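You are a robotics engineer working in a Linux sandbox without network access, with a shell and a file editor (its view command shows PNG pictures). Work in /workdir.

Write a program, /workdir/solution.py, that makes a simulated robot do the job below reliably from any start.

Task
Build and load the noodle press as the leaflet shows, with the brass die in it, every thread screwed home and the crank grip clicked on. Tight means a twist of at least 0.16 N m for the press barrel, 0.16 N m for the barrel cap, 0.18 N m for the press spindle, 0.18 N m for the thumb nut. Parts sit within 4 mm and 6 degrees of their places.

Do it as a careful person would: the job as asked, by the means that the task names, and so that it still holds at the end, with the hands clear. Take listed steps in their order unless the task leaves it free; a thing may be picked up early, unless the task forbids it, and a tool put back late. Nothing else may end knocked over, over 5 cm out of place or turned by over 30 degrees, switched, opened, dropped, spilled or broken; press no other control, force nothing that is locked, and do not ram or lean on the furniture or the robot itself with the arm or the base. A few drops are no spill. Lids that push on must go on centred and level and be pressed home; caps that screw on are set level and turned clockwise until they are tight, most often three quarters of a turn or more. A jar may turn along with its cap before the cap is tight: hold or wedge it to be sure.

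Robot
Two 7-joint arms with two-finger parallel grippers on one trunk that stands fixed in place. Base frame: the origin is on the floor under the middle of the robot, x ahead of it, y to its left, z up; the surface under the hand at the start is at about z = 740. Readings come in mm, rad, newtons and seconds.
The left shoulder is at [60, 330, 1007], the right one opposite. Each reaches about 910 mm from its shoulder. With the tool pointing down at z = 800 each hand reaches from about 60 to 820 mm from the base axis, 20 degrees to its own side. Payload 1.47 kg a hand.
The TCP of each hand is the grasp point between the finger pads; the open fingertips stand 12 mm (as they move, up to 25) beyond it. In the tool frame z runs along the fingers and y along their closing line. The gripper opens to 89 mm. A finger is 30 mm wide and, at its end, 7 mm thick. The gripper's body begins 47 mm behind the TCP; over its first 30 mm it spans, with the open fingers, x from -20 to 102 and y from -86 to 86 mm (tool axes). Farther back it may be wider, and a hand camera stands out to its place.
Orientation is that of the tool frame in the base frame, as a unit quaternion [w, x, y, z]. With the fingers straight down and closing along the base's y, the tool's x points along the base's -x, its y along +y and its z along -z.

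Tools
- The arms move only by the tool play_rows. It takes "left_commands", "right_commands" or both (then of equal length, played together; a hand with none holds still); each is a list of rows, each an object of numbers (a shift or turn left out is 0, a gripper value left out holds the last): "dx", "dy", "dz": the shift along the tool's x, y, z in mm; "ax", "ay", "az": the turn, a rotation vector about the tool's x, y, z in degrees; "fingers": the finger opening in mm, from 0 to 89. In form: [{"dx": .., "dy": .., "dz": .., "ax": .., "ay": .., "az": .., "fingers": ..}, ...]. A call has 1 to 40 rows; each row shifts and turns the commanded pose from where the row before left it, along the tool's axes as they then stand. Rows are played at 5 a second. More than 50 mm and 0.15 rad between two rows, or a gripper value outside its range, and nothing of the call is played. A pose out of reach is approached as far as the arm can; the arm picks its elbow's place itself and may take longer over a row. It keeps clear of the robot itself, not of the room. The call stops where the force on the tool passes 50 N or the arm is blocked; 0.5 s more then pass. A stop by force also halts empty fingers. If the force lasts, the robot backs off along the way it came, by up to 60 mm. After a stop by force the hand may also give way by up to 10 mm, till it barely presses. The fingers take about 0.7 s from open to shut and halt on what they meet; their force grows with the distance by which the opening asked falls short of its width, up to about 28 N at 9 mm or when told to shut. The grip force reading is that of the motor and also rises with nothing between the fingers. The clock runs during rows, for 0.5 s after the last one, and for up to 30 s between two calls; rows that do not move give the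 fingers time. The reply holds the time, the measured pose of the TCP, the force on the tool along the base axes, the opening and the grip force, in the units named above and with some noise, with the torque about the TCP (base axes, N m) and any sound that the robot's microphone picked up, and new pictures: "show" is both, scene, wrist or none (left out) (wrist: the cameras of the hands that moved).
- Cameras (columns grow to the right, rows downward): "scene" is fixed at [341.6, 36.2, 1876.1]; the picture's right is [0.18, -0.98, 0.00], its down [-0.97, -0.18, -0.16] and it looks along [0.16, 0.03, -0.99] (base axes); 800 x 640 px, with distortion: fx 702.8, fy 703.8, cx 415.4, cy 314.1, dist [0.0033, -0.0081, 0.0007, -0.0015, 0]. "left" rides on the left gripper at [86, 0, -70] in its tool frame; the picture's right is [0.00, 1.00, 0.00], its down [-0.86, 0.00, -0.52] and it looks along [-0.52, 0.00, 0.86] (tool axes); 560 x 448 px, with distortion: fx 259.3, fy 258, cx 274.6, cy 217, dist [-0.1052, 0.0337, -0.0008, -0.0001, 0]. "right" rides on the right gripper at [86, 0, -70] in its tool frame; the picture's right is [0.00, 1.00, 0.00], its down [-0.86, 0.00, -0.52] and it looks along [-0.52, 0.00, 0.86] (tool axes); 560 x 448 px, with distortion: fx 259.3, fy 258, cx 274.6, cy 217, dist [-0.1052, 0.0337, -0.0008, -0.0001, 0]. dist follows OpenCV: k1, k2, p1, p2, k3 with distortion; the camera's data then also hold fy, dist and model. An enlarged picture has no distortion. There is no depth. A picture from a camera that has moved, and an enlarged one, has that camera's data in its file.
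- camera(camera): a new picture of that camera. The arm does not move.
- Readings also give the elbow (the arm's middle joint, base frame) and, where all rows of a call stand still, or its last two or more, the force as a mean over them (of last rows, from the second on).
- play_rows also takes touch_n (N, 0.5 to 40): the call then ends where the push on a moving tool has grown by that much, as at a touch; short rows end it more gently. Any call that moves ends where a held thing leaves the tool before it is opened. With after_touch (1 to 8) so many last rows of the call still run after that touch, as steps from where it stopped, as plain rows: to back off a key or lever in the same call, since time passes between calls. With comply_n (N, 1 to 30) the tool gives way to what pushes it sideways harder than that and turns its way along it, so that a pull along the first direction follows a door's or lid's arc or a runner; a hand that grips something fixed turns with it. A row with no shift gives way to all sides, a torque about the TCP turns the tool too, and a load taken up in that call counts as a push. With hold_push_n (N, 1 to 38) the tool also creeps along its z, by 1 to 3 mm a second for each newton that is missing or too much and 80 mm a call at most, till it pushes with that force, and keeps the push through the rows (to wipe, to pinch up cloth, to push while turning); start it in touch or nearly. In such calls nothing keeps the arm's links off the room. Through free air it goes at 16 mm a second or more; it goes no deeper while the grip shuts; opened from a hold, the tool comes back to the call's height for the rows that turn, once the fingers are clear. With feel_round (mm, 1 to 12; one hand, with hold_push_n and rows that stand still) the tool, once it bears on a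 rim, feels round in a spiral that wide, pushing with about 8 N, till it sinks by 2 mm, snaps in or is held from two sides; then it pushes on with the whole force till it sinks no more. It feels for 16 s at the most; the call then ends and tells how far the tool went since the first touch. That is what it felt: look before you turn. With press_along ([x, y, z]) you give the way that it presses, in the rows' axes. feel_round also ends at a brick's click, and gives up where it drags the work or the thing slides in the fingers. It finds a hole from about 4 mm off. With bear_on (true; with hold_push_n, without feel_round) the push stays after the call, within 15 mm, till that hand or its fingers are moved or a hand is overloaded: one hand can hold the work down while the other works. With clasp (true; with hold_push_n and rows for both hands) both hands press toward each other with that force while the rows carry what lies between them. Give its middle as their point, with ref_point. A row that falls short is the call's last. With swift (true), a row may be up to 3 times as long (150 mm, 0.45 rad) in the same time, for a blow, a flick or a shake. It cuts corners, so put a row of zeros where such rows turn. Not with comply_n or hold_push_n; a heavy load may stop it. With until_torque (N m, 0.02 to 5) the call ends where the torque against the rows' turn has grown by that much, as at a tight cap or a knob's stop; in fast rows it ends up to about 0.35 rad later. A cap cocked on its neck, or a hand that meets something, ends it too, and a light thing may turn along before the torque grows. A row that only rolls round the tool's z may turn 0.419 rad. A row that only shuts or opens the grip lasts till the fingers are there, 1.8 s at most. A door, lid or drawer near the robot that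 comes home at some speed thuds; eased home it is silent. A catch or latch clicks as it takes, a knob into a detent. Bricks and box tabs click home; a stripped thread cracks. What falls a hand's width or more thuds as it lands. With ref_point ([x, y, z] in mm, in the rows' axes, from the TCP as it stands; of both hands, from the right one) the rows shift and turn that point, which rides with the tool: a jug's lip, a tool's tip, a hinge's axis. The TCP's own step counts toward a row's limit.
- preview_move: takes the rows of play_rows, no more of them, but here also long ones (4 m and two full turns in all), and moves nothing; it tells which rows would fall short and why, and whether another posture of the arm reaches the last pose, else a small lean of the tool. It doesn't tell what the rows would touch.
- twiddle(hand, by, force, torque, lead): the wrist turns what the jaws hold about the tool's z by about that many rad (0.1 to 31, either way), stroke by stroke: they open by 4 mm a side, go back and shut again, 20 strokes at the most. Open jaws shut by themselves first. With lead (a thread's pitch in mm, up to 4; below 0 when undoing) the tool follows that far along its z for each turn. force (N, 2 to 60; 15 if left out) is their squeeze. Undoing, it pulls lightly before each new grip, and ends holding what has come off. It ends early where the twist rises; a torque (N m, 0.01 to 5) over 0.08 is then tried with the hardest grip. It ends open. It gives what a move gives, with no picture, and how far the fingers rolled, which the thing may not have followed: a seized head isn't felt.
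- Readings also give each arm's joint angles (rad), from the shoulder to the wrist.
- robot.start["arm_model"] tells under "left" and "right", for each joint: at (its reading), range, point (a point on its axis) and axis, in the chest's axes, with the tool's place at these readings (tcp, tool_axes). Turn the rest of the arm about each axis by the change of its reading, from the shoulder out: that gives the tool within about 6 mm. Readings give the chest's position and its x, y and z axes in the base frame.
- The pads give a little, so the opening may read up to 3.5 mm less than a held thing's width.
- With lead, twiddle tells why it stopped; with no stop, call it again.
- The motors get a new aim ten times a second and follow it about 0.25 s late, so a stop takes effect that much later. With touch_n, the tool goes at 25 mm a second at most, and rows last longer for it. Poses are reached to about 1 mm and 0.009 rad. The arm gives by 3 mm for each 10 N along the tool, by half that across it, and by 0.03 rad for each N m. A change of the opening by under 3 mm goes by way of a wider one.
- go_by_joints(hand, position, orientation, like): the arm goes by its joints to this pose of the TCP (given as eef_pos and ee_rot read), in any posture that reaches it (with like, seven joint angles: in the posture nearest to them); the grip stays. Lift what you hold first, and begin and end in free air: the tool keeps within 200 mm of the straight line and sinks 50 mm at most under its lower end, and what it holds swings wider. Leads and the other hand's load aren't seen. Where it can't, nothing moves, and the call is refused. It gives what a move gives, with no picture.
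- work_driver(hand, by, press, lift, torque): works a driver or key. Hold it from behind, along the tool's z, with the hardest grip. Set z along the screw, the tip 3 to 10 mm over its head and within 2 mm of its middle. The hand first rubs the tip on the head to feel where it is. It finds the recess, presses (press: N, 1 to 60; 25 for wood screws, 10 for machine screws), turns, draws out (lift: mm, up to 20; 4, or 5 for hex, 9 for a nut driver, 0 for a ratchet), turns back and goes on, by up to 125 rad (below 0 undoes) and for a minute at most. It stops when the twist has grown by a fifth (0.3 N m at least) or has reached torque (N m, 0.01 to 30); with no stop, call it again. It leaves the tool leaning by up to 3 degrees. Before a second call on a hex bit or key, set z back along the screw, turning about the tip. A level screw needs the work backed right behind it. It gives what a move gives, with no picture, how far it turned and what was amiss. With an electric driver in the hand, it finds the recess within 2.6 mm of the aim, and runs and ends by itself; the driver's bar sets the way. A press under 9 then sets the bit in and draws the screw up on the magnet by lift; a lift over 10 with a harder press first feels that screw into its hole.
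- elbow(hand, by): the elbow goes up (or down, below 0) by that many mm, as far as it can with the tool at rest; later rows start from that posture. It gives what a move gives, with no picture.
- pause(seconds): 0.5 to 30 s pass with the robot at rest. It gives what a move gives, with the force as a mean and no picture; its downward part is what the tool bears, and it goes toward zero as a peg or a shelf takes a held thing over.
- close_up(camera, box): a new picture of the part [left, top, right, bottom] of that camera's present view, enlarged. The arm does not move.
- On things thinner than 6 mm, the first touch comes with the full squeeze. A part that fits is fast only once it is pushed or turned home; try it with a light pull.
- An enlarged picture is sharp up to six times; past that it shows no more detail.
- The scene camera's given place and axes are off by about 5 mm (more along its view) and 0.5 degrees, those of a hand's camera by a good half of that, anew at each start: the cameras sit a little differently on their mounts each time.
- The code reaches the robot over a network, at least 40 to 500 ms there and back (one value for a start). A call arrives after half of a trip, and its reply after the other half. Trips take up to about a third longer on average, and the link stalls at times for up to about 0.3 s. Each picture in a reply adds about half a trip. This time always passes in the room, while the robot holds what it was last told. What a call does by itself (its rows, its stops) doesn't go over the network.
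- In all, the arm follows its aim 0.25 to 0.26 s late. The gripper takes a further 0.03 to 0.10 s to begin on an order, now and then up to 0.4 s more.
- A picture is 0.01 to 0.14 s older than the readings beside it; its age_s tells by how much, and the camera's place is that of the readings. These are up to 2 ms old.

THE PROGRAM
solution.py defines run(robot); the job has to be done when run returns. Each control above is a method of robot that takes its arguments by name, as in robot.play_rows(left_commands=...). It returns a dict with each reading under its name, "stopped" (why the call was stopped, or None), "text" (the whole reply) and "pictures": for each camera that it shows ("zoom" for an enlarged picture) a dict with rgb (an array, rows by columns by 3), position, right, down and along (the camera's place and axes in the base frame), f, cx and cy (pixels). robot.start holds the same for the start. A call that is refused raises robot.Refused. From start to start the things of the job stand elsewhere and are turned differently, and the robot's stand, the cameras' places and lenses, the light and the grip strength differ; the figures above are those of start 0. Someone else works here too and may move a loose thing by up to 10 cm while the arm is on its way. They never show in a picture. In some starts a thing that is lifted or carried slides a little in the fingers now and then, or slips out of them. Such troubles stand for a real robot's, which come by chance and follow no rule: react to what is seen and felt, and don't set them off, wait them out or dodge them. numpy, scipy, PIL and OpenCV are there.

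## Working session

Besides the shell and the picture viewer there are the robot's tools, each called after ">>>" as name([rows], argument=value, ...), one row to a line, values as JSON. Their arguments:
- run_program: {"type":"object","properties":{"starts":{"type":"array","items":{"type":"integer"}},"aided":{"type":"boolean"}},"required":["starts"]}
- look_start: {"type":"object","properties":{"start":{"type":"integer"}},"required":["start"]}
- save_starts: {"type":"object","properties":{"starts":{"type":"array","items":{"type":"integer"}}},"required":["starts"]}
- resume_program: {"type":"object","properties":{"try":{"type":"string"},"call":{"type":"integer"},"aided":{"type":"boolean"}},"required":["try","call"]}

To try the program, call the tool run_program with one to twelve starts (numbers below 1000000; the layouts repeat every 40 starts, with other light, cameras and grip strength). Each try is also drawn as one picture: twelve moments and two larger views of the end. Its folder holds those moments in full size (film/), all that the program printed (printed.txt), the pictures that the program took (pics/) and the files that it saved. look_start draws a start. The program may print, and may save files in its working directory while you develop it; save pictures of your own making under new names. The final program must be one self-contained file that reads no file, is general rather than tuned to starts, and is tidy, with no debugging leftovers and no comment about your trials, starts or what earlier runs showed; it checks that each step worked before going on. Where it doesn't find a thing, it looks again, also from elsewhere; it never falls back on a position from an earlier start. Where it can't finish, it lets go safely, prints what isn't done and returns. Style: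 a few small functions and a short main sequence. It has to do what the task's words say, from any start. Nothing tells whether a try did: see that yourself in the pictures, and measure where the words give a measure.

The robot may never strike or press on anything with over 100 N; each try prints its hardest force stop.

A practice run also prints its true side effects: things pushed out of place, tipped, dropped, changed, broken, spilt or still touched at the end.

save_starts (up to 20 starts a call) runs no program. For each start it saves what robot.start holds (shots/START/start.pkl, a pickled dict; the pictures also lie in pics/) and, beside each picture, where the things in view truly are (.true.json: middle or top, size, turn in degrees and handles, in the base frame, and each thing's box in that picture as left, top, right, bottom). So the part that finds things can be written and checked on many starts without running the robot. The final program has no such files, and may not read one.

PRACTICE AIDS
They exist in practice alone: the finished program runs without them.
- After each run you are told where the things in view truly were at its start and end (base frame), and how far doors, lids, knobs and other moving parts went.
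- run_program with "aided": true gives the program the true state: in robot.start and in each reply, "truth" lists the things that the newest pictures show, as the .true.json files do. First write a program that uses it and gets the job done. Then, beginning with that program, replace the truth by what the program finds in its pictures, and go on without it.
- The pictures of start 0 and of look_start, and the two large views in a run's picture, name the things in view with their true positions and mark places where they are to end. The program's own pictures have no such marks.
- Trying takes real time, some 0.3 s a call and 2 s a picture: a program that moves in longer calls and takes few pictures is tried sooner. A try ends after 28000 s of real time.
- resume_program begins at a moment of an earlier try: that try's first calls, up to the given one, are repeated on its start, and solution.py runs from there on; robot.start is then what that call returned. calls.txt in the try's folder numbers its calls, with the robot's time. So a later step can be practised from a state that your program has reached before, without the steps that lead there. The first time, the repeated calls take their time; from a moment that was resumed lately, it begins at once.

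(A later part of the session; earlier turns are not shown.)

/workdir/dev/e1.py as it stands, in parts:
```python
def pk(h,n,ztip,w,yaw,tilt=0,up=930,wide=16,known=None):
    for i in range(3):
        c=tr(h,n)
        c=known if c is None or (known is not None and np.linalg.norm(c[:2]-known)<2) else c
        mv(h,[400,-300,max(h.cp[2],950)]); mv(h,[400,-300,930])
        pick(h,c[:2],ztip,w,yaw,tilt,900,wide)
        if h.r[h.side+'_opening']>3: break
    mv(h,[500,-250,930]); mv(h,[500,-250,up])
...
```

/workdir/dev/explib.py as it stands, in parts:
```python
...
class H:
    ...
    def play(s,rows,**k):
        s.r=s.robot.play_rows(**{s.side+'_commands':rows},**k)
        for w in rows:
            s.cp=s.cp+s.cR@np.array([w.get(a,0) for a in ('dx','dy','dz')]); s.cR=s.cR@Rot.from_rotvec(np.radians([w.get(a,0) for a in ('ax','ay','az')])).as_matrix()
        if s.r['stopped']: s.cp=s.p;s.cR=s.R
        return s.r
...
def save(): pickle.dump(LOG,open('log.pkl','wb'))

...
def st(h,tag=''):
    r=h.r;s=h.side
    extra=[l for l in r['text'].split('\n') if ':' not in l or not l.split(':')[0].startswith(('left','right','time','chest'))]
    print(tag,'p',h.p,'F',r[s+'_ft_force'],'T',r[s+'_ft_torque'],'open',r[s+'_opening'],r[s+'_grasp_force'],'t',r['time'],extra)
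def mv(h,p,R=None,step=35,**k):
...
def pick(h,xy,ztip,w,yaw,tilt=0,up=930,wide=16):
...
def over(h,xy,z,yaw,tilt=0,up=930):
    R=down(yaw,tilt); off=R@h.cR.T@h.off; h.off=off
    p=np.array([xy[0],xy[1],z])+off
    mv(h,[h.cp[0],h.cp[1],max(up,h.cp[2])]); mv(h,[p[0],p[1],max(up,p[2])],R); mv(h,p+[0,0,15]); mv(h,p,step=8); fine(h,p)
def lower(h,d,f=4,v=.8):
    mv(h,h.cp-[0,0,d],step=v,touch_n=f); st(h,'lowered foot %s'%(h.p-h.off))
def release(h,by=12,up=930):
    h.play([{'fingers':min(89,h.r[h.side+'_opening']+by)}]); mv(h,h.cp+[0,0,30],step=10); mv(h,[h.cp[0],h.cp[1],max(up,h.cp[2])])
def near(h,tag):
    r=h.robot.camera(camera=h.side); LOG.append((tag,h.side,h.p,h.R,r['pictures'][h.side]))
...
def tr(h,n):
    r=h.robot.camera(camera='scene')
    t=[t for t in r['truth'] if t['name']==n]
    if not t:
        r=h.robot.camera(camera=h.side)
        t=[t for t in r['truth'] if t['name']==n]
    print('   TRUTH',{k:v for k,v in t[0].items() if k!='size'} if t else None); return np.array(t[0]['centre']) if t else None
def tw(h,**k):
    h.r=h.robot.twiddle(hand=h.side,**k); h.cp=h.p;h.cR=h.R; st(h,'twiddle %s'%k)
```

```bash
cd /workdir; ls; ls dev runs; cat dev/explib.py; cat dev/e1.py
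```

```text
dev
pics
runs
shots
solution.py
start0
dev:
cam7.npy
cam7left.npy
cam7right.npy
e1.py
explib.py
meas.py
meas2.py
meas3.py
meas4.py
meas5.py
mont.py
show.py

runs:
002_start7
003_start7
004_start7
005_start7
006_start7
007_start7
008_start7
009_start7
010_start7
import numpy as np, cv2, pickle, math
from scipy.spatial.transform import Rotation as Rot
np.set_printoptions(precision=2,suppress=True,linewidth=200)
def q2R(q): return Rot.from_quat([q[1],q[2],q[3],q[0]]).as_matrix()
def R2q(R):
    q=Rot.from_matrix(R).as_quat(); return [float(q[3]),float(q[0]),float(q[1]),float(q[2])]
def down(yaw,tilt=0):
    c,s=np.cos(np.radians(yaw)),np.sin(np.radians(yaw))
    R=np.array([[c,s,0],[s,-c,0],[0,0,-1.]])
    return R@Rot.from_euler('y',tilt,degrees=True).as_matrix()
class H:
    def __init__(s,robot,side):
        s.robot=robot;s.side=side;s.r=robot.start;s.cp=s.p;s.cR=s.R
    @property
    def p(s): return np.array(s.r[s.side+'_eef_pos'])
    @property
    def R(s): return q2R(s.r[s.side+'_ee_rot'])
    def play(s,rows,**k):
        s.r=s.robot.play_rows(**{s.side+'_commands':rows},**k)
        for w in rows:
            s.cp=s.cp+s.cR@np.array([w.get(a,0) for a in ('dx','dy','dz')]); s.cR=s.cR@Rot.from_rotvec(np.radians([w.get(a,0) for a in ('ax','ay','az')])).as_matrix()
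        if s.r['stopped']: s.cp=s.p;s.cR=s.R
        return s.r
    def rows(s,p,R,step=40,turn=0.14,n=None):
        p0,R0=s.cp,s.cR
        w=Rot.from_matrix(R0.T@R).as_rotvec()
        n=n or max(1,int(np.ceil(max(np.linalg.norm(p-p0)/step,np.linalg.norm(w)/turn))))
        out=[]
        for i in range(n):
            Ri=R0@Rot.from_rotvec(w*i/n).as_matrix()
            d=Ri.T@(np.array(p)-p0)/n
            out.append(dict(zip(('dx','dy','dz','ax','ay','az'),map(float,[*d,*np.degrees(w/n)]))))
        return out
    def go(s,p,R=None,step=40,**k):
        R=s.cR if R is None else R
        p=np.array(p,float)
        s.play(s.rows(p,R,step),**k)
        print(s.side,'go',p,'err',s.p-p,np.degrees(Rot.from_matrix(R.T@s.R).as_rotvec()),s.r['stopped'],'J',s.r[s.side+'_joint angles'],'t',s.r['time'])
        return s.r
    def jump(s,p,R,like=None):
        k={} if like is None else {'like':like}
        s.r=s.robot.go_by_joints(hand=s.side,position=[float(x) for x in p],orientation=R2q(R),**k)
        s.cp=np.array(p,float);s.cR=R
        print(s.side,'jump',p,'err',s.p-p,np.degrees(Rot.from_matrix(R.T@s.R).as_rotvec()),s.r['stopped'],'J',s.r[s.side+'_joint angles'],'t',s.r['time'])
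    def grip(s,w):
        s.play([{'fingers':w}]); print('grip',w,s.r[s.side+'_opening'],s.r[s.side+'_grasp_force'],s.r['time'])
def project(pic,P):
    d=np.atleast_2d(P)-pic['position']
    z=d@pic['along'];x=d@pic['right']/z;y=d@pic['down']/z
    if 'dist' in pic:
        k1,k2,p1,p2,k3=pic['dist'];r2=x*x+y*y;g=1+k1*r2+k2*r2*r2+k3*r2**3
        x,y=x*g+2*p1*x*y+p2*(r2+2*x*x),y*g+p1*(r2+2*y*y)+2*p2*x*y
    return np.c_[pic['f']*x+pic['cx'],pic.get('fy',pic['f'])*y+pic['cy']]
LOG=[]
def shot(h,tag,P=None,rad=None):
    r=h.robot.camera(camera=h.side); pic=r['pictures'][h.side]
    LOG.append((tag,h.side,h.p,h.R,pic))
    if P is not None:
        u=project(pic,P)[0]; s=rad*pic['f']/((np.array(P)-pic['position'])@pic['along'])
        box=[int(max(0,u[0]-s*1.25)),int(max(0,u[1]-s)),int(min(560,u[0]+s*1.25)),int(min(448,u[1]+s))]
        z=h.robot.close_up(camera=h.side,box=box)
        LOG.append((tag+'_z',h.side,h.p,h.R,z['pictures']['zoom']))
def save(): pickle.dump(LOG,open('log.pkl','wb'))

CAM=np.array([86,0,-70.])
def aim(P,az,el,dist,flip=False):
    """camera looks at P from azimuth az, elevation el"""
    a,e=np.radians([az,el]); v=np.array([np.cos(a)*np.cos(e),np.sin(a)*np.cos(e),np.sin(e)])
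    R=down(az,-(90-el-31.2)) if not flip else down(az+180,(90-el+31.2))
    return np.array(P)+dist*v-R@CAM,R
def ext(w): return 12.3+np.sqrt(55**2-(35.465-(89-w)/2)**2)-42.04
def st(h,tag=''):
    r=h.r;s=h.side
    extra=[l for l in r['text'].split('\n') if ':' not in l or not l.split(':')[0].startswith(('left','right','time','chest'))]
    print(tag,'p',h.p,'F',r[s+'_ft_force'],'T',r[s+'_ft_torque'],'open',r[s+'_opening'],r[s+'_grasp_force'],'t',r['time'],extra)
def mv(h,p,R=None,step=35,**k):
    R=h.cR if R is None else R
    rows=h.rows(np.array(p,float),R,step)
    for i in range(0,len(rows),39):
        h.play(rows[i:i+39]+[{}],**k)
        if h.r['stopped']: break
    if h.r['stopped'] and not k: st(h,'!!STOP')
    if h.r['stopped']: h.play([{}]*2); h.cp=h.p
    elif np.linalg.norm(h.p-h.cp)>2.2 and not k:
        print('resync',h.p-h.cp); h.cp=h.p
def fine(h,p,tol=.45):
    for i in range(6):
        e=np.array(p)-h.p
        if np.linalg.norm(e[:2])<tol: break
        h.play(h.rows(h.cp+e*[.7,.7,0],h.cR,n=1)+[{}])
def truth(h,n):
    r=h.robot.camera(camera='scene')
    for t in r.get('truth',[]):
        if t['name'] in n: print('   TRUTH',t['name'],t['centre'],t['yaw'],t['tilt'],t['foot_top_z'])
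def pick(h,xy,ztip,w,yaw,tilt=0,up=930,wide=16):
    R=down(yaw,tilt); s=min(8,tilt*.3)
    G=np.array([xy[0],xy[1],ztip+(15-s)*np.sin(np.radians(tilt))])
    p=G-R@[-s,0,ext(w)]
    mv(h,[h.cp[0],h.cp[1],max(up,h.cp[2])]); mv(h,[p[0],p[1],up],R); h.play([{'fingers':min(89,w+wide)}])
    mv(h,p+[0,0,25]); mv(h,p,step=10); fine(h,p)
    h.play([{'fingers':0}]); st(h,'grasp')
    h.off=h.p-[xy[0],xy[1],740]
    mv(h,h.cp+[0,0,20],step=8); mv(h,[p[0],p[1],up]); h.play([{}]*3); st(h,'lifted')
def over(h,xy,z,yaw,tilt=0,up=930):
    R=down(yaw,tilt); off=R@h.cR.T@h.off; h.off=off
    p=np.array([xy[0],xy[1],z])+off
    mv(h,[h.cp[0],h.cp[1],max(up,h.cp[2])]); mv(h,[p[0],p[1],max(up,p[2])],R); mv(h,p+[0,0,15]); mv(h,p,step=8); fine(h,p)
def lower(h,d,f=4,v=.8):
    mv(h,h.cp-[0,0,d],step=v,touch_n=f); st(h,'lowered foot %s'%(h.p-h.off))
def release(h,by=12,up=930):
    h.play([{'fingers':min(89,h.r[h.side+'_opening']+by)}]); mv(h,h.cp+[0,0,30],step=10); mv(h,[h.cp[0],h.cp[1],max(up,h.cp[2])])
def near(h,tag):
    r=h.robot.camera(camera=h.side); LOG.append((tag,h.side,h.p,h.R,r['pictures'][h.side]))
def bowlR(az,lean):
    return down(az+90)@Rot.from_euler('x',lean,degrees=True).as_matrix()
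def tr(h,n):
    r=h.robot.camera(camera='scene')
    t=[t for t in r['truth'] if t['name']==n]
    if not t:
        r=h.robot.camera(camera=h.side)
        t=[t for t in r['truth'] if t['name']==n]
    print('   TRUTH',{k:v for k,v in t[0].items() if k!='size'} if t else None); return np.array(t[0]['centre']) if t else None
def tw(h,**k):
    h.r=h.robot.twiddle(hand=h.side,**k); h.cp=h.p;h.cR=h.R; st(h,'twiddle %s'%k)
def pk(h,n,ztip,w,yaw,tilt=0,up=930,wide=16,known=None):
    for i in range(3):
        c=tr(h,n)
        c=known if c is None or (known is not None and np.linalg.norm(c[:2]-known)<2) else c
        mv(h,[400,-300,max(h.cp[2],950)]); mv(h,[400,-300,930])
        pick(h,c[:2],ztip,w,yaw,tilt,900,wide)
        if h.r[h.side+'_opening']>3: break
    mv(h,[500,-250,930]); mv(h,[500,-250,up])
def run(robot):
    L,h=H(robot,'left'),H(robot,'right')
    SR=np.array([515.0,.3])
    pk(h,'barrel cap',744,61,0,up=1020); over(h,SR,956,30,up=1020); near(h,'cap'); lower(h,22); tr(h,'barrel cap')
    tw(h,by=20,lead=3,force=20,torque=.25); tr(h,'barrel cap'); mv(h,h.cp+[0,0,50]); near(h,'cap')
    pk(h,'press spindle',809,26,0,up=1080,known=np.array([616,-139])); h.off[2]-=6; over(h,SR,974,30,up=1080); near(h,'spindle'); lower(h,30); tr(h,'press spindle')
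    h.play([{'fingers':45}]); h.play([{}]*10); tr(h,'press spindle'); near(h,'spindle free')
    tw(h,by=30,lead=3,force=20,torque=.27); tr(h,'press spindle'); mv(h,h.cp+[0,0,50]); near(h,'spindle')
    save()
```

>>> resume_program(try="010_start7", call=254, aided=true)

```text
start 7: the program ran to its end; ended at 593 s after 62 calls; force stops 0; side effects: none; picture: runs/011_start7/film.png
truly, at the start (base frame, mm): catch bowl middle [602.0, 195.0, 763.0], turned 3.0 degrees; fine die middle [783.0, -75.0, 747.0], turned -128.0 degrees; slotted die middle [744.0, 265.0, 747.0], turned 37.0 degrees; coarse die middle [698.0, 56.0, 747.0], turned 171.0 degrees; rice dough middle [492.0, -326.0, 769.0], turned -157.0 degrees; press piston middle [624.0, -348.0, 755.0], turned 65.0 degrees; press crank middle [743.0, -190.0, 759.0], turned -174.0 degrees; press barrel middle [497.0, 322.0, 792.0], turned -131.0 degrees; barrel cap middle [745.0, -282.0, 754.0], turned -83.0 degrees; press spindle middle [616.0, -139.0, 799.0], turned -81.0 degrees; thumb nut middle [643.0, -19.0, 747.0], turned -117.0 degrees; crank grip middle [629.0, -223.0, 791.0], turned -81.0 degrees
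truly, at the end (base frame, mm): catch bowl middle [517.0, 0.0, 783.0], turned 9.0 degrees; fine die middle [554.0, -394.0, 747.0], turned -145.0 degrees; slotted die middle [515.0, 114.0, 762.0], turned 126.0 degrees; coarse die middle [514.0, -115.0, 762.0], turned 106.0 degrees; press piston middle [624.0, -348.0, 755.0], turned 65.0 degrees; press crank middle [743.0, -190.0, 759.0], turned -174.0 degrees; press barrel middle [515.0, 0.0, 898.0], turned 22.0 degrees; barrel cap middle [515.0, 0.0, 952.0], turned -51.0 degrees; press spindle middle [515.0, 0.0, 1002.0], turned 2.0 degrees; thumb nut middle [643.0, -19.0, 747.0], turned -117.0 degrees; crank grip middle [629.0, -223.0, 791.0], turned -81.0 degrees; spindle rack middle [623.0, -183.0, 761.0], turned -81.0 degrees; dough saucer middle [490.0, -230.0, 747.0], turned -90.0 degrees
   TRUTH {'name': 'barrel cap', 'centre': [745.0, -282.0, 754.0], 'yaw': -83.0, 'tilt': 0, 'foot_top_z': [740.0, 768.0]}
resync [ 2.4 -0.9 -1.4]
grasp p [ 745.1 -282.2  766. ] F [0.1, -0.7, 1.0] T [0.0, -0.04, 0.0] open 61.9 27.9 t 415.6 []
resync [-1.9   0.41  1.2 ]
lifted p [ 745.2 -282.7  899.5] F [0.2, -0.1, -0.1] T [0.0, -0.02, 0.0] open 61.9 28.4 t 419.7 []
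lowered foot [515.41   0.32 943.8 ] p [515.6   0.2 969.8] F [-4.0, 1.1, 0.6] T [0.0, 0.02, -0.04] open 61.9 28.0 t 435.5 []
   TRUTH {'name': 'barrel cap', 'centre': [515.0, 0.0, 957.0], 'yaw': -53.0, 'tilt': 0, 'foot_top_z': [943.0, 971.0]}
twiddle {'by': 20, 'lead': 3, 'force': 20, 'torque': 0.25} p [514.8  -0.5 965.9] F [0.5, 0.6, 0.6] T [-0.03, 0.0, -0.01] open 76.4 0.0 t 491.7 ['fingers rolled: 12.182', 'strokes: 7', 'stopped: the twist at the wrist rose to the torque asked for']
   TRUTH {'name': 'barrel cap', 'centre': [515.0, 0.0, 952.0], 'yaw': -51.0, 'tilt': 0, 'foot_top_z': [938.0, 966.0]}
   TRUTH {'name': 'press spindle', 'centre': [616.0, -139.0, 799.0], 'yaw': -81.0, 'tilt': 0, 'foot_top_z': [746.0, 853.0]}
resync [-0.4  2.4  0.2]
resync [-1.1 -1.1  1.6]
resync [ 0.7 -0.9 -2.4]
grasp p [ 615.8 -138.8  834.1] F [0.2, 0.0, 0.4] T [0.03, 0.01, 0.02] open 25.5 27.3 t 506.3 []
lifted p [ 615.4 -138.8  901.7] F [-0.1, -0.5, -0.8] T [-0.03, 0.01, -0.04] open 25.5 28.0 t 510.1 []
resync [-0.1  3.1 -0.1]
resync [ 1.07 -3.77 -0.1 ]
resync [0.57 0.33 2.2 ]
lowered foot [514.77  -0.57 959.9 ] p [ 514.5   -0.5 1048. ] F [0.7, -0.6, -0.2] T [-0.03, -0.02, -0.03] open 25.5 28.7 t 527.4 []
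   TRUTH {'name': 'press spindle', 'centre': [515.0, 0.0, 1013.0], 'yaw': -51.0, 'tilt': 0, 'foot_top_z': [960.0, 1067.0]}
   TRUTH {'name': 'press spindle', 'centre': [515.0, 0.0, 1013.0], 'yaw': -51.0, 'tilt': 0, 'foot_top_z': [960.0, 1067.0]}
twiddle {'by': 30, 'lead': 3, 'force': 20, 'torque': 0.27} p [ 514.7    0.9 1037.5] F [-0.6, -0.1, -0.7] T [0.02, 0.01, 0.03] open 38.6 0.0 t 591.9 ['fingers rolled: 17.977', 'strokes: 7']
   TRUTH {'name': 'press spindle', 'centre': [515.0, 0.0, 1002.0], 'yaw': 2.0, 'tilt': 0, 'foot_top_z': [948.0, 1055.0]}
resync [-1.5 -0.7  1.7]
```

View /workdir/runs/011_start7/film.png

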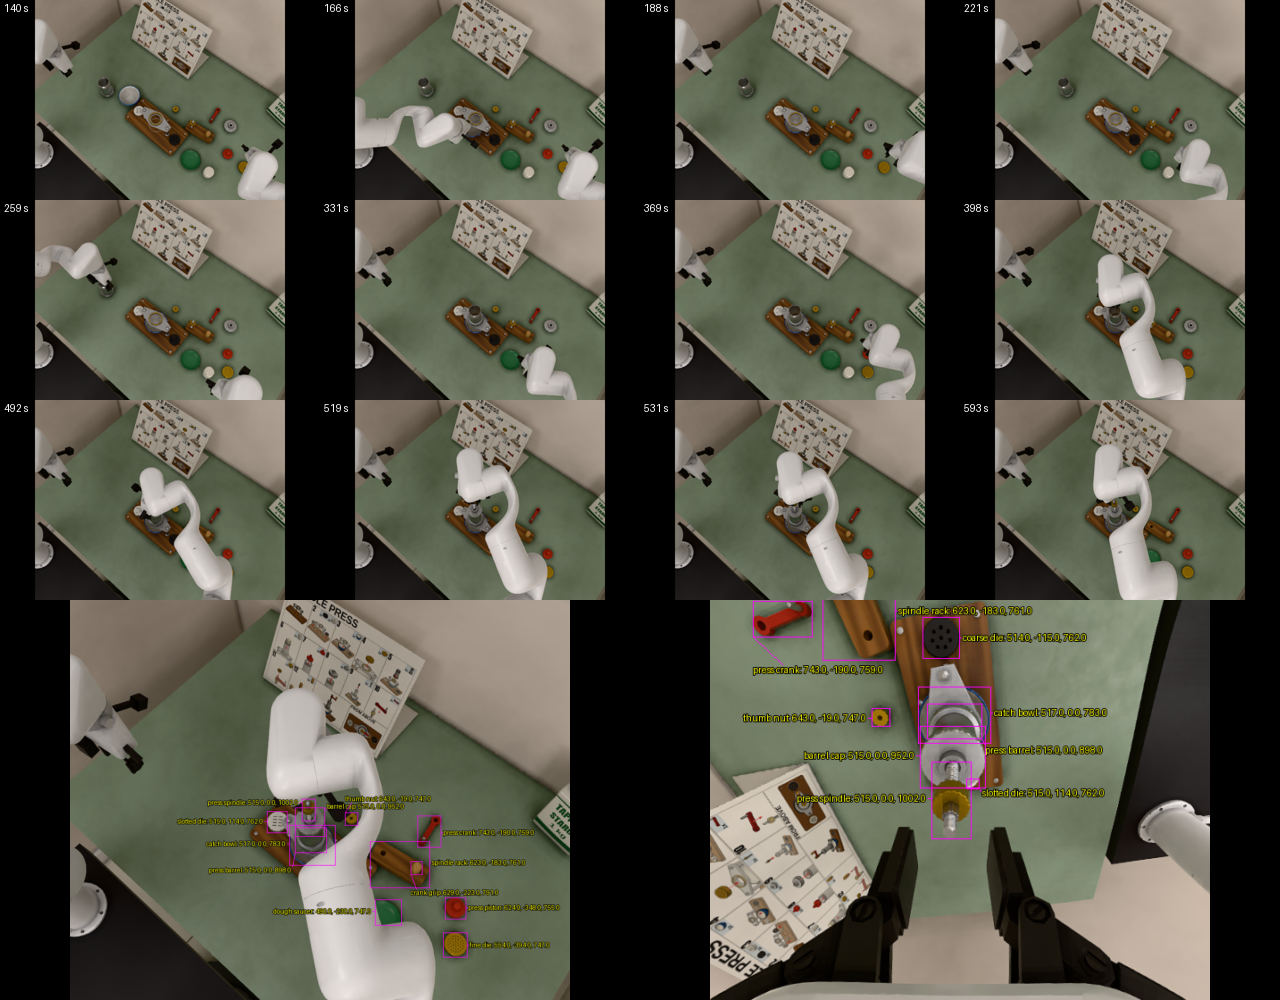

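```bash
cd /workdir; cat dev/show.py dev/mont.py; tail -30 runs/011_start7/calls.txt | cut -c1-200; python dev/show.py
```

```text
from mont import *
import glob
d=sorted(glob.glob('../runs/*'))[-1] if len(sys.argv)<2 else glob.glob(f'../runs/{sys.argv[1]}*')[0]
L=pickle.load(open(d+'/log.pkl','rb'))
print([l[0] for l in L])
mont([l[4]['rgb'] for l in L],4,(440,352))
import sys,pickle,numpy as np,cv2
def mont(ims,cols=2,size=None,out='/tmp/m.png'):
    size=size or (ims[0].shape[1],ims[0].shape[0])
    rows=(len(ims)+cols-1)//cols
    m=np.zeros((rows*size[1],cols*size[0],3),np.uint8)
    for j,im in enumerate(ims):
        m[(j//cols)*size[1]:(j//cols+1)*size[1],(j%cols)*size[0]:(j%cols+1)*size[0]]=cv2.resize(np.ascontiguousarray(im),size,interpolation=cv2.INTER_AREA)
    cv2.imwrite(out,m[...,::-1])
287 497.4 s play_rows
288 498.4 s play_rows
289 501.6 s play_rows
290 502.8 s play_rows
291 503.9 s play_rows
292 505.3 s play_rows
293 506.3 s play_rows
294 507.7 s play_rows
295 508.9 s play_rows
296 510.1 s play_rows
297 512.0 s play_rows
298 513.8 s play_rows
299 514.7 s play_rows
300 517.1 s play_rows
301 518.1 s play_rows
302 519.3 s play_rows
303 520.3 s play_rows
304 521.3 s play_rows
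305 521.4 s camera
306 526.4 s play_rows
307 527.4 s play_rows
308 527.4 s camera
309 528.5 s play_rows
310 531.0 s play_rows
311 531.1 s camera
312 531.3 s camera
313 591.9 s twiddle
314 592.0 s camera
315 593.2 s play_rows
316 593.3 s cameraTraceback (most recent call last):
  File "/workdir/dev/show.py", line 3, in <module>
    d=sorted(glob.glob('../runs/*'))[-1] if len(sys.argv)<2 else glob.glob(f'../runs/{sys.argv[1]}*')[0]
      ~~~~~~~~~~~~~~~~~~~~~~~~~~~~~~^^^^
IndexError: list index out of range
```

```bash
cd /workdir; cut -c1-220 runs/010_start7/printed.txt | grep -v resync | tail -40; sed -n 225,262p runs/010_start7/calls.txt | tr '\n' ';'; echo; sed -n 225,262p runs/011_start7/calls.txt | tr '\n' ';'
```

```text
!!STOP p [ 555.5 -379.7  901.1] F [-0.2, 0.0, 2.4] T [0.0, -0.03, 0.0] open 0.2 15.5 t 210.8 ['stopped in row 6 (right hand): the held thing left the tool; the commanded pose is now the measured one']
lifted p [ 554.5 -379.6  897.4] F [0.1, -0.2, 0.3] T [-0.01, 0.01, 0.0] open 0.2 16.2 t 212.0 []
   TRUTH {'name': 'fine die', 'centre': [556.0, -352.0, 747.0], 'yaw': -145.0, 'tilt': 0, 'foot_top_z': [740.0, 754.0]}
grasp p [ 556.2 -351.8  764.1] F [0.1, 0.7, -0.5] T [0.0, 0.0, 0.03] open 51.0 27.8 t 220.9 []
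lifted p [ 556.1 -352.6  926.8] F [0.5, -0.1, -3.6] T [-0.02, -0.01, 0.04] open 51.0 27.9 t 225.2 []
lowered foot [514.93   0.93 850.8 ] p [515.    1.2 874.9] F [0.2, 0.9, -2.6] T [0.03, 0.01, -0.02] open 51.0 27.5 t 235.7 ["stopped in row 7 (right hand): the force on the tool changed by as much as was asked; the comman
   TRUTH {'name': 'fine die', 'centre': [515.0, -1.0, 852.0], 'yaw': -116.0, 'tilt': 0, 'foot_top_z': [845.0, 859.0]}
   TRUTH {'name': 'press barrel', 'centre': [497.0, 322.0, 792.0], 'yaw': -131.0, 'tilt': 0, 'foot_top_z': [740.0, 845.0]}
grasp p [496.8 321.9 838.1] F [-1.0, 0.2, -0.1] T [0.01, -0.05, 0.03] open 53.5 28.1 t 257.4 []
lifted p [ 496.   323.5 1001.1] F [0.2, 0.3, -2.8] T [0.02, 0.01, -0.02] open 53.5 28.2 t 261.8 []
lowered foot [515.02  -0.01 850.  ] p [514.8  -0.  948.1] F [-0.1, 0.5, -3.4] T [-0.13, 0.06, -0.01] open 53.5 28.0 t 273.6 ["stopped in row 21 (left hand): the force on the tool changed by as much as was asked; the comm
   TRUTH {'name': 'press barrel', 'centre': [515.0, 0.0, 902.0], 'yaw': -161.0, 'tilt': 0, 'foot_top_z': [850.0, 955.0]}
twiddle {'by': 20, 'lead': 3, 'force': 20, 'torque': 0.25} p [514.2  -0.4 944.7] F [0.2, -0.1, -0.1] T [0.0, -0.01, 0.0] open 68.3 0.0 t 311.2 ['fingers rolled: 8.919', 'strokes: 5', 'stopped: the twist at the wrist rose
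   TRUTH {'name': 'press barrel', 'centre': [515.0, 0.0, 898.0], 'yaw': 25.0, 'tilt': 0, 'foot_top_z': [845.0, 950.0]}
   TRUTH {'name': 'rice dough', 'centre': [492.0, -326.0, 769.0], 'yaw': -157.0, 'tilt': 0, 'foot_top_z': [740.0, 798.0]}
grasp p [ 491.7 -325.8  806.9] F [-0.7, -0.6, -0.8] T [-0.02, 0.01, -0.01] open 44.3 28.2 t 331.4 []
lifted p [ 493.1 -325.1 1041.1] F [0.4, 0.2, -1.1] T [-0.02, -0.01, -0.01] open 44.3 27.8 t 336.2 []
lowered foot [514.66   0.28 909.  ] p [514.3   0.3 975.9] F [0.8, -0.8, -2.4] T [-0.03, -0.02, 0.01] open 44.3 27.7 t 353.2 []
   TRUTH {'name': 'rice dough', 'centre': [514.0, -1.0, 888.0], 'yaw': -128.0, 'tilt': 0, 'foot_top_z': [859.0, 917.0]}
   TRUTH {'name': 'press piston', 'centre': [624.0, -348.0, 755.0], 'yaw': 65.0, 'tilt': 0, 'foot_top_z': [740.0, 771.0]}
grasp p [ 624.3 -348.2  785.6] F [0.1, 0.1, -0.4] T [-0.02, -0.05, -0.02] open 15.9 27.8 t 368.9 []
lifted p [ 624.  -347.4 1019.4] F [-0.3, -0.6, -1.5] T [-0.01, -0.02, 0.05] open 15.9 27.6 t 373.6 []
lowered foot [514.54   0.82 921.7 ] p [514.9   0.8 967.3] F [0.3, -0.9, -0.2] T [-0.03, 0.0, 0.03] open 15.9 27.9 t 391.4 ["stopped in row 26 (right hand): the force on the tool changed by as much as was asked; the comma
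   TRUTH {'name': 'press piston', 'centre': [515.0, 1.0, 932.0], 'yaw': 93.0, 'tilt': 0, 'foot_top_z': [917.0, 948.0]}
   TRUTH {'name': 'barrel cap', 'centre': [745.0, -282.0, 754.0], 'yaw': -83.0, 'tilt': 0, 'foot_top_z': [740.0, 768.0]}
grasp p [ 745.6 -280.5  770.4] F [-2.8, 0.4, 13.3] T [-0.27, 0.13, -0.02] open 58.7 20.9 t 412.0 []
!!STOP p [ 744.6 -284.1  781.9] F [1.1, 0.4, -0.2] T [0.0, 0.03, -0.02] open 22.3 28.3 t 413.7 ['stopped in row 4 (right hand): the held thing left the tool; the commanded pose is now the measured one']
lifted p [ 742.  -283.6  988.8] F [0.6, -0.3, -0.5] T [0.02, 0.01, 0.04] open 22.3 28.0 t 417.0 []
!!STOP p [ 543.   -23.8 1000.9] F [-1.9, 2.3, 0.6] T [-0.18, -0.15, -0.03] open 0.0 20.4 t 421.1 ['heard: thud', 'stops so far: 1, the hardest at 56 N', 'stopped in row 12 (right hand): the force on the tool passed its l
lowered foot [515.81   0.44 942.2 ] p [515.8   2.  972.6] F [-0.8, -0.6, 0.4] T [0.02, 0.01, 0.03] open 0.0 20.8 t 434.6 ['stops so far: 1, the hardest at 56 N', "stopped in row 23 (right hand): the force on the tool cha
   TRUTH {'name': 'barrel cap', 'centre': [781.0, 323.0, 754.0], 'yaw': 163.0, 'tilt': 180, 'foot_top_z': [740.0, 768.0]}
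twiddle {'by': 20, 'lead': 3, 'force': 20, 'torque': 0.25} p [514.1   2.  972.7] F [0.8, -0.5, 0.1] T [-0.02, 0.01, -0.01] open 0.0 20.3 t 436.8 ['stops so far: 1, the hardest at 56 N', 'fingers rolled: 0.0', 'strokes: 0
   TRUTH {'name': 'barrel cap', 'centre': [781.0, 323.0, 754.0], 'yaw': 163.0, 'tilt': 180, 'foot_top_z': [740.0, 768.0]}
   TRUTH {'name': 'press spindle', 'centre': [616.0, -139.0, 799.0], 'yaw': -81.0, 'tilt': 0, 'foot_top_z': [746.0, 853.0]}
grasp p [ 615.6 -138.8  834.7] F [0.2, 0.6, -0.6] T [0.01, -0.02, 0.02] open 25.7 27.2 t 451.4 ['stops so far: 1, the hardest at 56 N']
lifted p [ 614.1 -139.  1080.3] F [0.4, 0.3, -1.9] T [0.02, 0.0, 0.02] open 25.7 27.5 t 456.2 ['stops so far: 1, the hardest at 56 N']
lowered foot [515.05   0.03 947.9 ] p [ 514.6   -0.  1036.6] F [0.4, 0.0, 0.3] T [-0.06, -0.06, 0.02] open 25.7 27.7 t 469.3 ['stops so far: 1, the hardest at 56 N', "stopped in row 37 (right hand): the force on the tool
   TRUTH {'name': 'press spindle', 'centre': [516.0, 0.0, 1001.0], 'yaw': -51.0, 'tilt': 0, 'foot_top_z': [948.0, 1055.0]}
twiddle {'by': 30, 'lead': 3, 'force': 20, 'torque': 0.27} p [ 515.9   -0.7 1037.5] F [0.0, 0.5, 0.2] T [0.01, -0.01, 0.01] open 38.5 0.1 t 530.8 ['stops so far: 1, the hardest at 56 N', 'fingers rolled: 17.977', 'stroke
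   TRUTH {'name': 'press spindle', 'centre': [518.0, -3.0, 1001.0], 'yaw': -1.0, 'tilt': 0, 'foot_top_z': [948.0, 1055.0]}
225 356.6 s camera;226 356.7 s camera;227 356.8 s camera;228 357.9 s play_rows;229 361.0 s play_rows;230 362.0 s play_rows;231 364.2 s play_rows;232 365.6 s play_rows;233 366.7 s play_rows;234 367.7 s play_rows;235 368.9 s play_rows;236 370.2 s play_rows;237 372.4 s play_rows;238 373.6 s play_rows;239 374.6 s play_rows;240 377.6 s play_rows;241 378.5 s play_rows;242 379.7 s play_rows;243 380.7 s play_rows;244 381.7 s play_rows;245 382.6 s play_rows;246 383.6 s play_rows;247 384.6 s play_rows;248 385.6 s play_rows;249 385.6 s camera;250 391.4 s play_rows;251 392.8 s play_rows;252 394.2 s play_rows;253 395.2 s play_rows;254 395.4 s camera;255 395.6 s camera;256 395.7 s camera;257 396.7 s play_rows;258 399.5 s play_rows;259 401.1 s play_rows;260 403.3 s play_rows;261 404.6 s play_rows;262 405.6 s play_rows;
225 358.2 s camera;226 358.4 s camera;227 358.5 s camera;228 359.5 s play_rows;229 362.6 s play_rows;230 363.8 s play_rows;231 366.0 s play_rows;232 367.4 s play_rows;233 368.5 s play_rows;234 369.5 s play_rows;235 370.7 s play_rows;236 372.1 s play_rows;237 374.2 s play_rows;238 375.4 s play_rows;239 376.4 s play_rows;240 379.5 s play_rows;241 380.5 s play_rows;242 381.7 s play_rows;243 382.6 s play_rows;244 383.6 s play_rows;245 384.6 s play_rows;246 385.6 s play_rows;247 386.6 s play_rows;248 387.5 s play_rows;249 387.6 s camera;250 394.4 s play_rows;251 395.6 s play_rows;252 397.0 s play_rows;253 398.0 s play_rows;254 398.2 s camera;255 398.4 s camera;256 401.3 s play_rows;257 402.8 s play_rows;258 403.8 s play_rows;259 406.8 s play_rows;260 408.1 s play_rows;261 409.7 s play_rows;262 411.1 s play_rows;
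```

View /workdir/runs/010_start7/film.png

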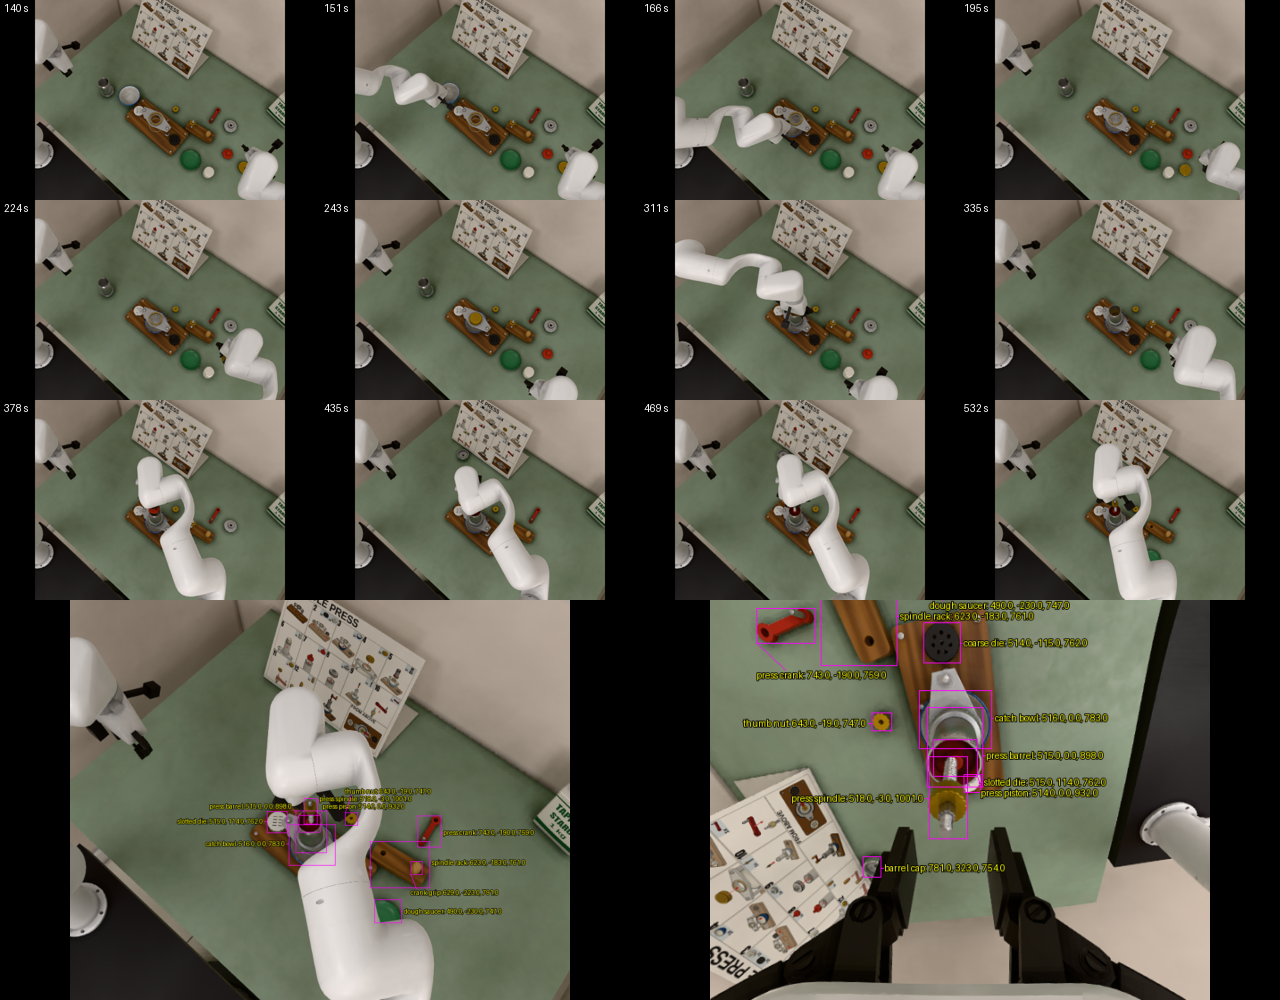

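```bash
cd /workdir/dev; python - <<'E'
s=open('e1.py').read()
i=s.index("    tw(h,by=30,lead=3,force=20,torque=.27)")
s=s[:i]+'''    for i in range(3):
        tw(h,by=30,lead=4,force=20,torque=.27); tr(h,'press spindle')
        if h.r['stopped']: break
    mv(h,h.cp+[0,0,50]); near(h,'spindle')
    c=tr(h,'press crank'); a=np.radians(-174); hub=c[:2]-34*np.array([np.cos(a),np.sin(a)])
    mv(h,[450,-250,1100]); mv(h,[450,-250,930])
    pick(h,hub,742,22,6,0,900); near(h,'crank'); tr(h,'press crank')
    mv(h,[550,-250,930]); mv(h,[550,-250,1100])
    over(h,SR,1060,90,up=1100); near(h,'crank over'); tr(h,'press crank'); lower(h,36); tr(h,'press crank'); near(h,'crank low')
    h.play([{}]*8,hold_push_n=10); st(h,'push'); h.cp=h.p; tr(h,'press crank')
    release(h,up=1100); near(h,'crank on'); tr(h,'press crank')
    pk(h,'thumb nut',743,30,0,up=1100); over(h,SR,1060,0,up=1100); near(h,'nut'); lower(h,22); tr(h,'thumb nut')
    for i in range(3):
        tw(h,by=30,lead=2,force=20,torque=.27); tr(h,'thumb nut'); tr(h,'press crank')
        if h.r['stopped']: break
    mv(h,h.cp+[0,0,50]); near(h,'nut')
    save()
'''
open('e1.py','w').write(s)
E
cat explib.py e1.py > ../solution.py
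```

```text
(no output)
```

>>> resume_program(try="010_start7", call=254, aided=true)

```text
start 7: the program ran to its end; ended at 894 s after 153 calls; force stops 0; side effects: none; picture: runs/012_start7/film.png
truly, at the start (base frame, mm): catch bowl middle [602.0, 195.0, 763.0], turned 3.0 degrees; fine die middle [783.0, -75.0, 747.0], turned -128.0 degrees; slotted die middle [744.0, 265.0, 747.0], turned 37.0 degrees; coarse die middle [698.0, 56.0, 747.0], turned 171.0 degrees; rice dough middle [492.0, -326.0, 769.0], turned -157.0 degrees; press piston middle [624.0, -348.0, 755.0], turned 65.0 degrees; press crank middle [743.0, -190.0, 759.0], turned -174.0 degrees; press barrel middle [497.0, 322.0, 792.0], turned -131.0 degrees; barrel cap middle [745.0, -282.0, 754.0], turned -83.0 degrees; press spindle middle [616.0, -139.0, 799.0], turned -81.0 degrees; thumb nut middle [643.0, -19.0, 747.0], turned -117.0 degrees; crank grip middle [629.0, -223.0, 791.0], turned -81.0 degrees
truly, at the end (base frame, mm): catch bowl middle [517.0, 0.0, 783.0], turned 9.0 degrees; fine die middle [554.0, -394.0, 747.0], turned -145.0 degrees; slotted die middle [515.0, 114.0, 762.0], turned 126.0 degrees; coarse die middle [514.0, -115.0, 762.0], turned 106.0 degrees; rice dough middle [492.0, -326.0, 769.0], turned -157.0 degrees; press piston middle [624.0, -348.0, 755.0], turned 65.0 degrees; press crank middle [743.0, -190.0, 759.0], turned -174.0 degrees; press barrel middle [515.0, 0.0, 898.0], turned 19.0 degrees; barrel cap middle [515.0, 0.0, 952.0], turned -60.0 degrees; press spindle middle [515.0, 0.0, 1001.0], turned -61.0 degrees; thumb nut middle [515.0, 0.0, 1048.0], turned -138.0 degrees; crank grip middle [629.0, -223.0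, 791.0], turned -81.0 degrees; spindle rack middle [623.0, -183.0, 761.0], turned -81.0 degrees; dough saucer middle [490.0, -230.0, 747.0], turned -90.0 degrees
   -0.5 1079.2] F [0.4, -1.8, 10.8] T [-0.05, -0.01, 0.02] open 0.1 23.0 t 670.8 []
   TRUTH {'name': 'press crank', 'centre': [743.0, -190.0, 759.0], 'yaw': -174.0, 'tilt': 0, 'foot_top_z': [740.0, 779.0]}
resync [-1.5  0.  -5.4]
   TRUTH {'name': 'press crank', 'centre': [743.0, -190.0, 759.0], 'yaw': -174.0, 'tilt': 0, 'foot_top_z': [740.0, 779.0]}
   TRUTH {'name': 'thumb nut', 'centre': [643.0, -19.0, 747.0], 'yaw': -117.0, 'tilt': 0, 'foot_top_z': [740.0, 755.0]}
resync [29.3 -7.2 -7.3]
resync [ 4.9 -2.  -1.6]
resync [-24.2  19.2  14. ]
resync [ 7.9   3.   -1.14]
grasp p [642.4 -19.  767.9] F [0.5, 0.1, 0.7] T [0.03, -0.02, -0.03] open 29.3 27.8 t 696.6 []
resync [-4.9 -0.1 -0.3]
lifted p [638.  -19.  899.5] F [-0.4, 0.2, -0.6] T [0.03, -0.01, -0.01] open 29.3 27.5 t 700.7 []
resync [ 16.3 -12.1  -9.3]
resync [-6.  -3.6  1.9]
resync [-22.4  -0.1   3.1]
resync [1.5 1.9 0.2]
lowered foot [ 516.     0.6 1054. ] p [ 515.4    0.6 1081.9] F [0.6, -0.5, 0.4] T [0.0, 0.0, 0.01] open 28.0 28.4 t 716.8 []
   TRUTH {'name': 'thumb nut', 'centre': [517.0, 1.0, 1062.0], 'yaw': -106.0, 'tilt': 1, 'foot_top_z': [1055.0, 1070.0]}
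twiddle {'by': 30, 'lead': 2, 'force': 20, 'torque': 0.27} p [ 514.    -0.1 1078.8] F [-0.5, -1.1, -0.4] T [0.0, 0.01, 0.01] open 42.3 0.0 t 776.8 ['fingers rolled: 17.453', 'strokes: 7']
   TRUTH {'name': 'thumb nut', 'centre': [515.0, 0.0, 1053.0], 'yaw': -28.0, 'tilt': 0, 'foot_top_z': [1046.0, 1061.0]}
   TRUTH {'name': 'press crank', 'centre': [743.0, -190.0, 759.0], 'yaw': -174.0, 'tilt': 0, 'foot_top_z': [740.0, 779.0]}
twiddle {'by': 30, 'lead': 2, 'force': 20, 'torque': 0.27} p [ 514.1   -0.7 1075.1] F [-0.6, -0.5, -0.3] T [0.0, -0.02, 0.02] open 42.3 0.0 t 836.3 ['fingers rolled: 15.882', 'strokes: 6']
   TRUTH {'name': 'thumb nut', 'centre': [515.0, 0.0, 1050.0], 'yaw': 141.0, 'tilt': 0, 'foot_top_z': [1042.0, 1057.0]}
   TRUTH {'name': 'press crank', 'centre': [743.0, -190.0, 759.0], 'yaw': -174.0, 'tilt': 0, 'foot_top_z': [740.0, 779.0]}
twiddle {'by': 30, 'lead': 2, 'force': 20, 'torque': 0.27} p [ 513.5    0.1 1072.4] F [-0.6, -1.2, -0.8] T [-0.02, 0.05, -0.02] open 42.3 0.2 t 892.4 ['fingers rolled: 10.943', 'strokes: 6', 'stopped: the twist at the wrist rose to the torque asked for']
   TRUTH {'name': 'thumb nut', 'centre': [515.0, 0.0, 1048.0], 'yaw': -138.0, 'tilt': 0, 'foot_top_z': [1040.0, 1055.0]}
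   TRUTH {'name': 'press crank', 'centre': [743.0, -190.0, 759.0], 'yaw': -174.0, 'tilt': 0, 'foot_top_z': [740.0, 779.0]}
```

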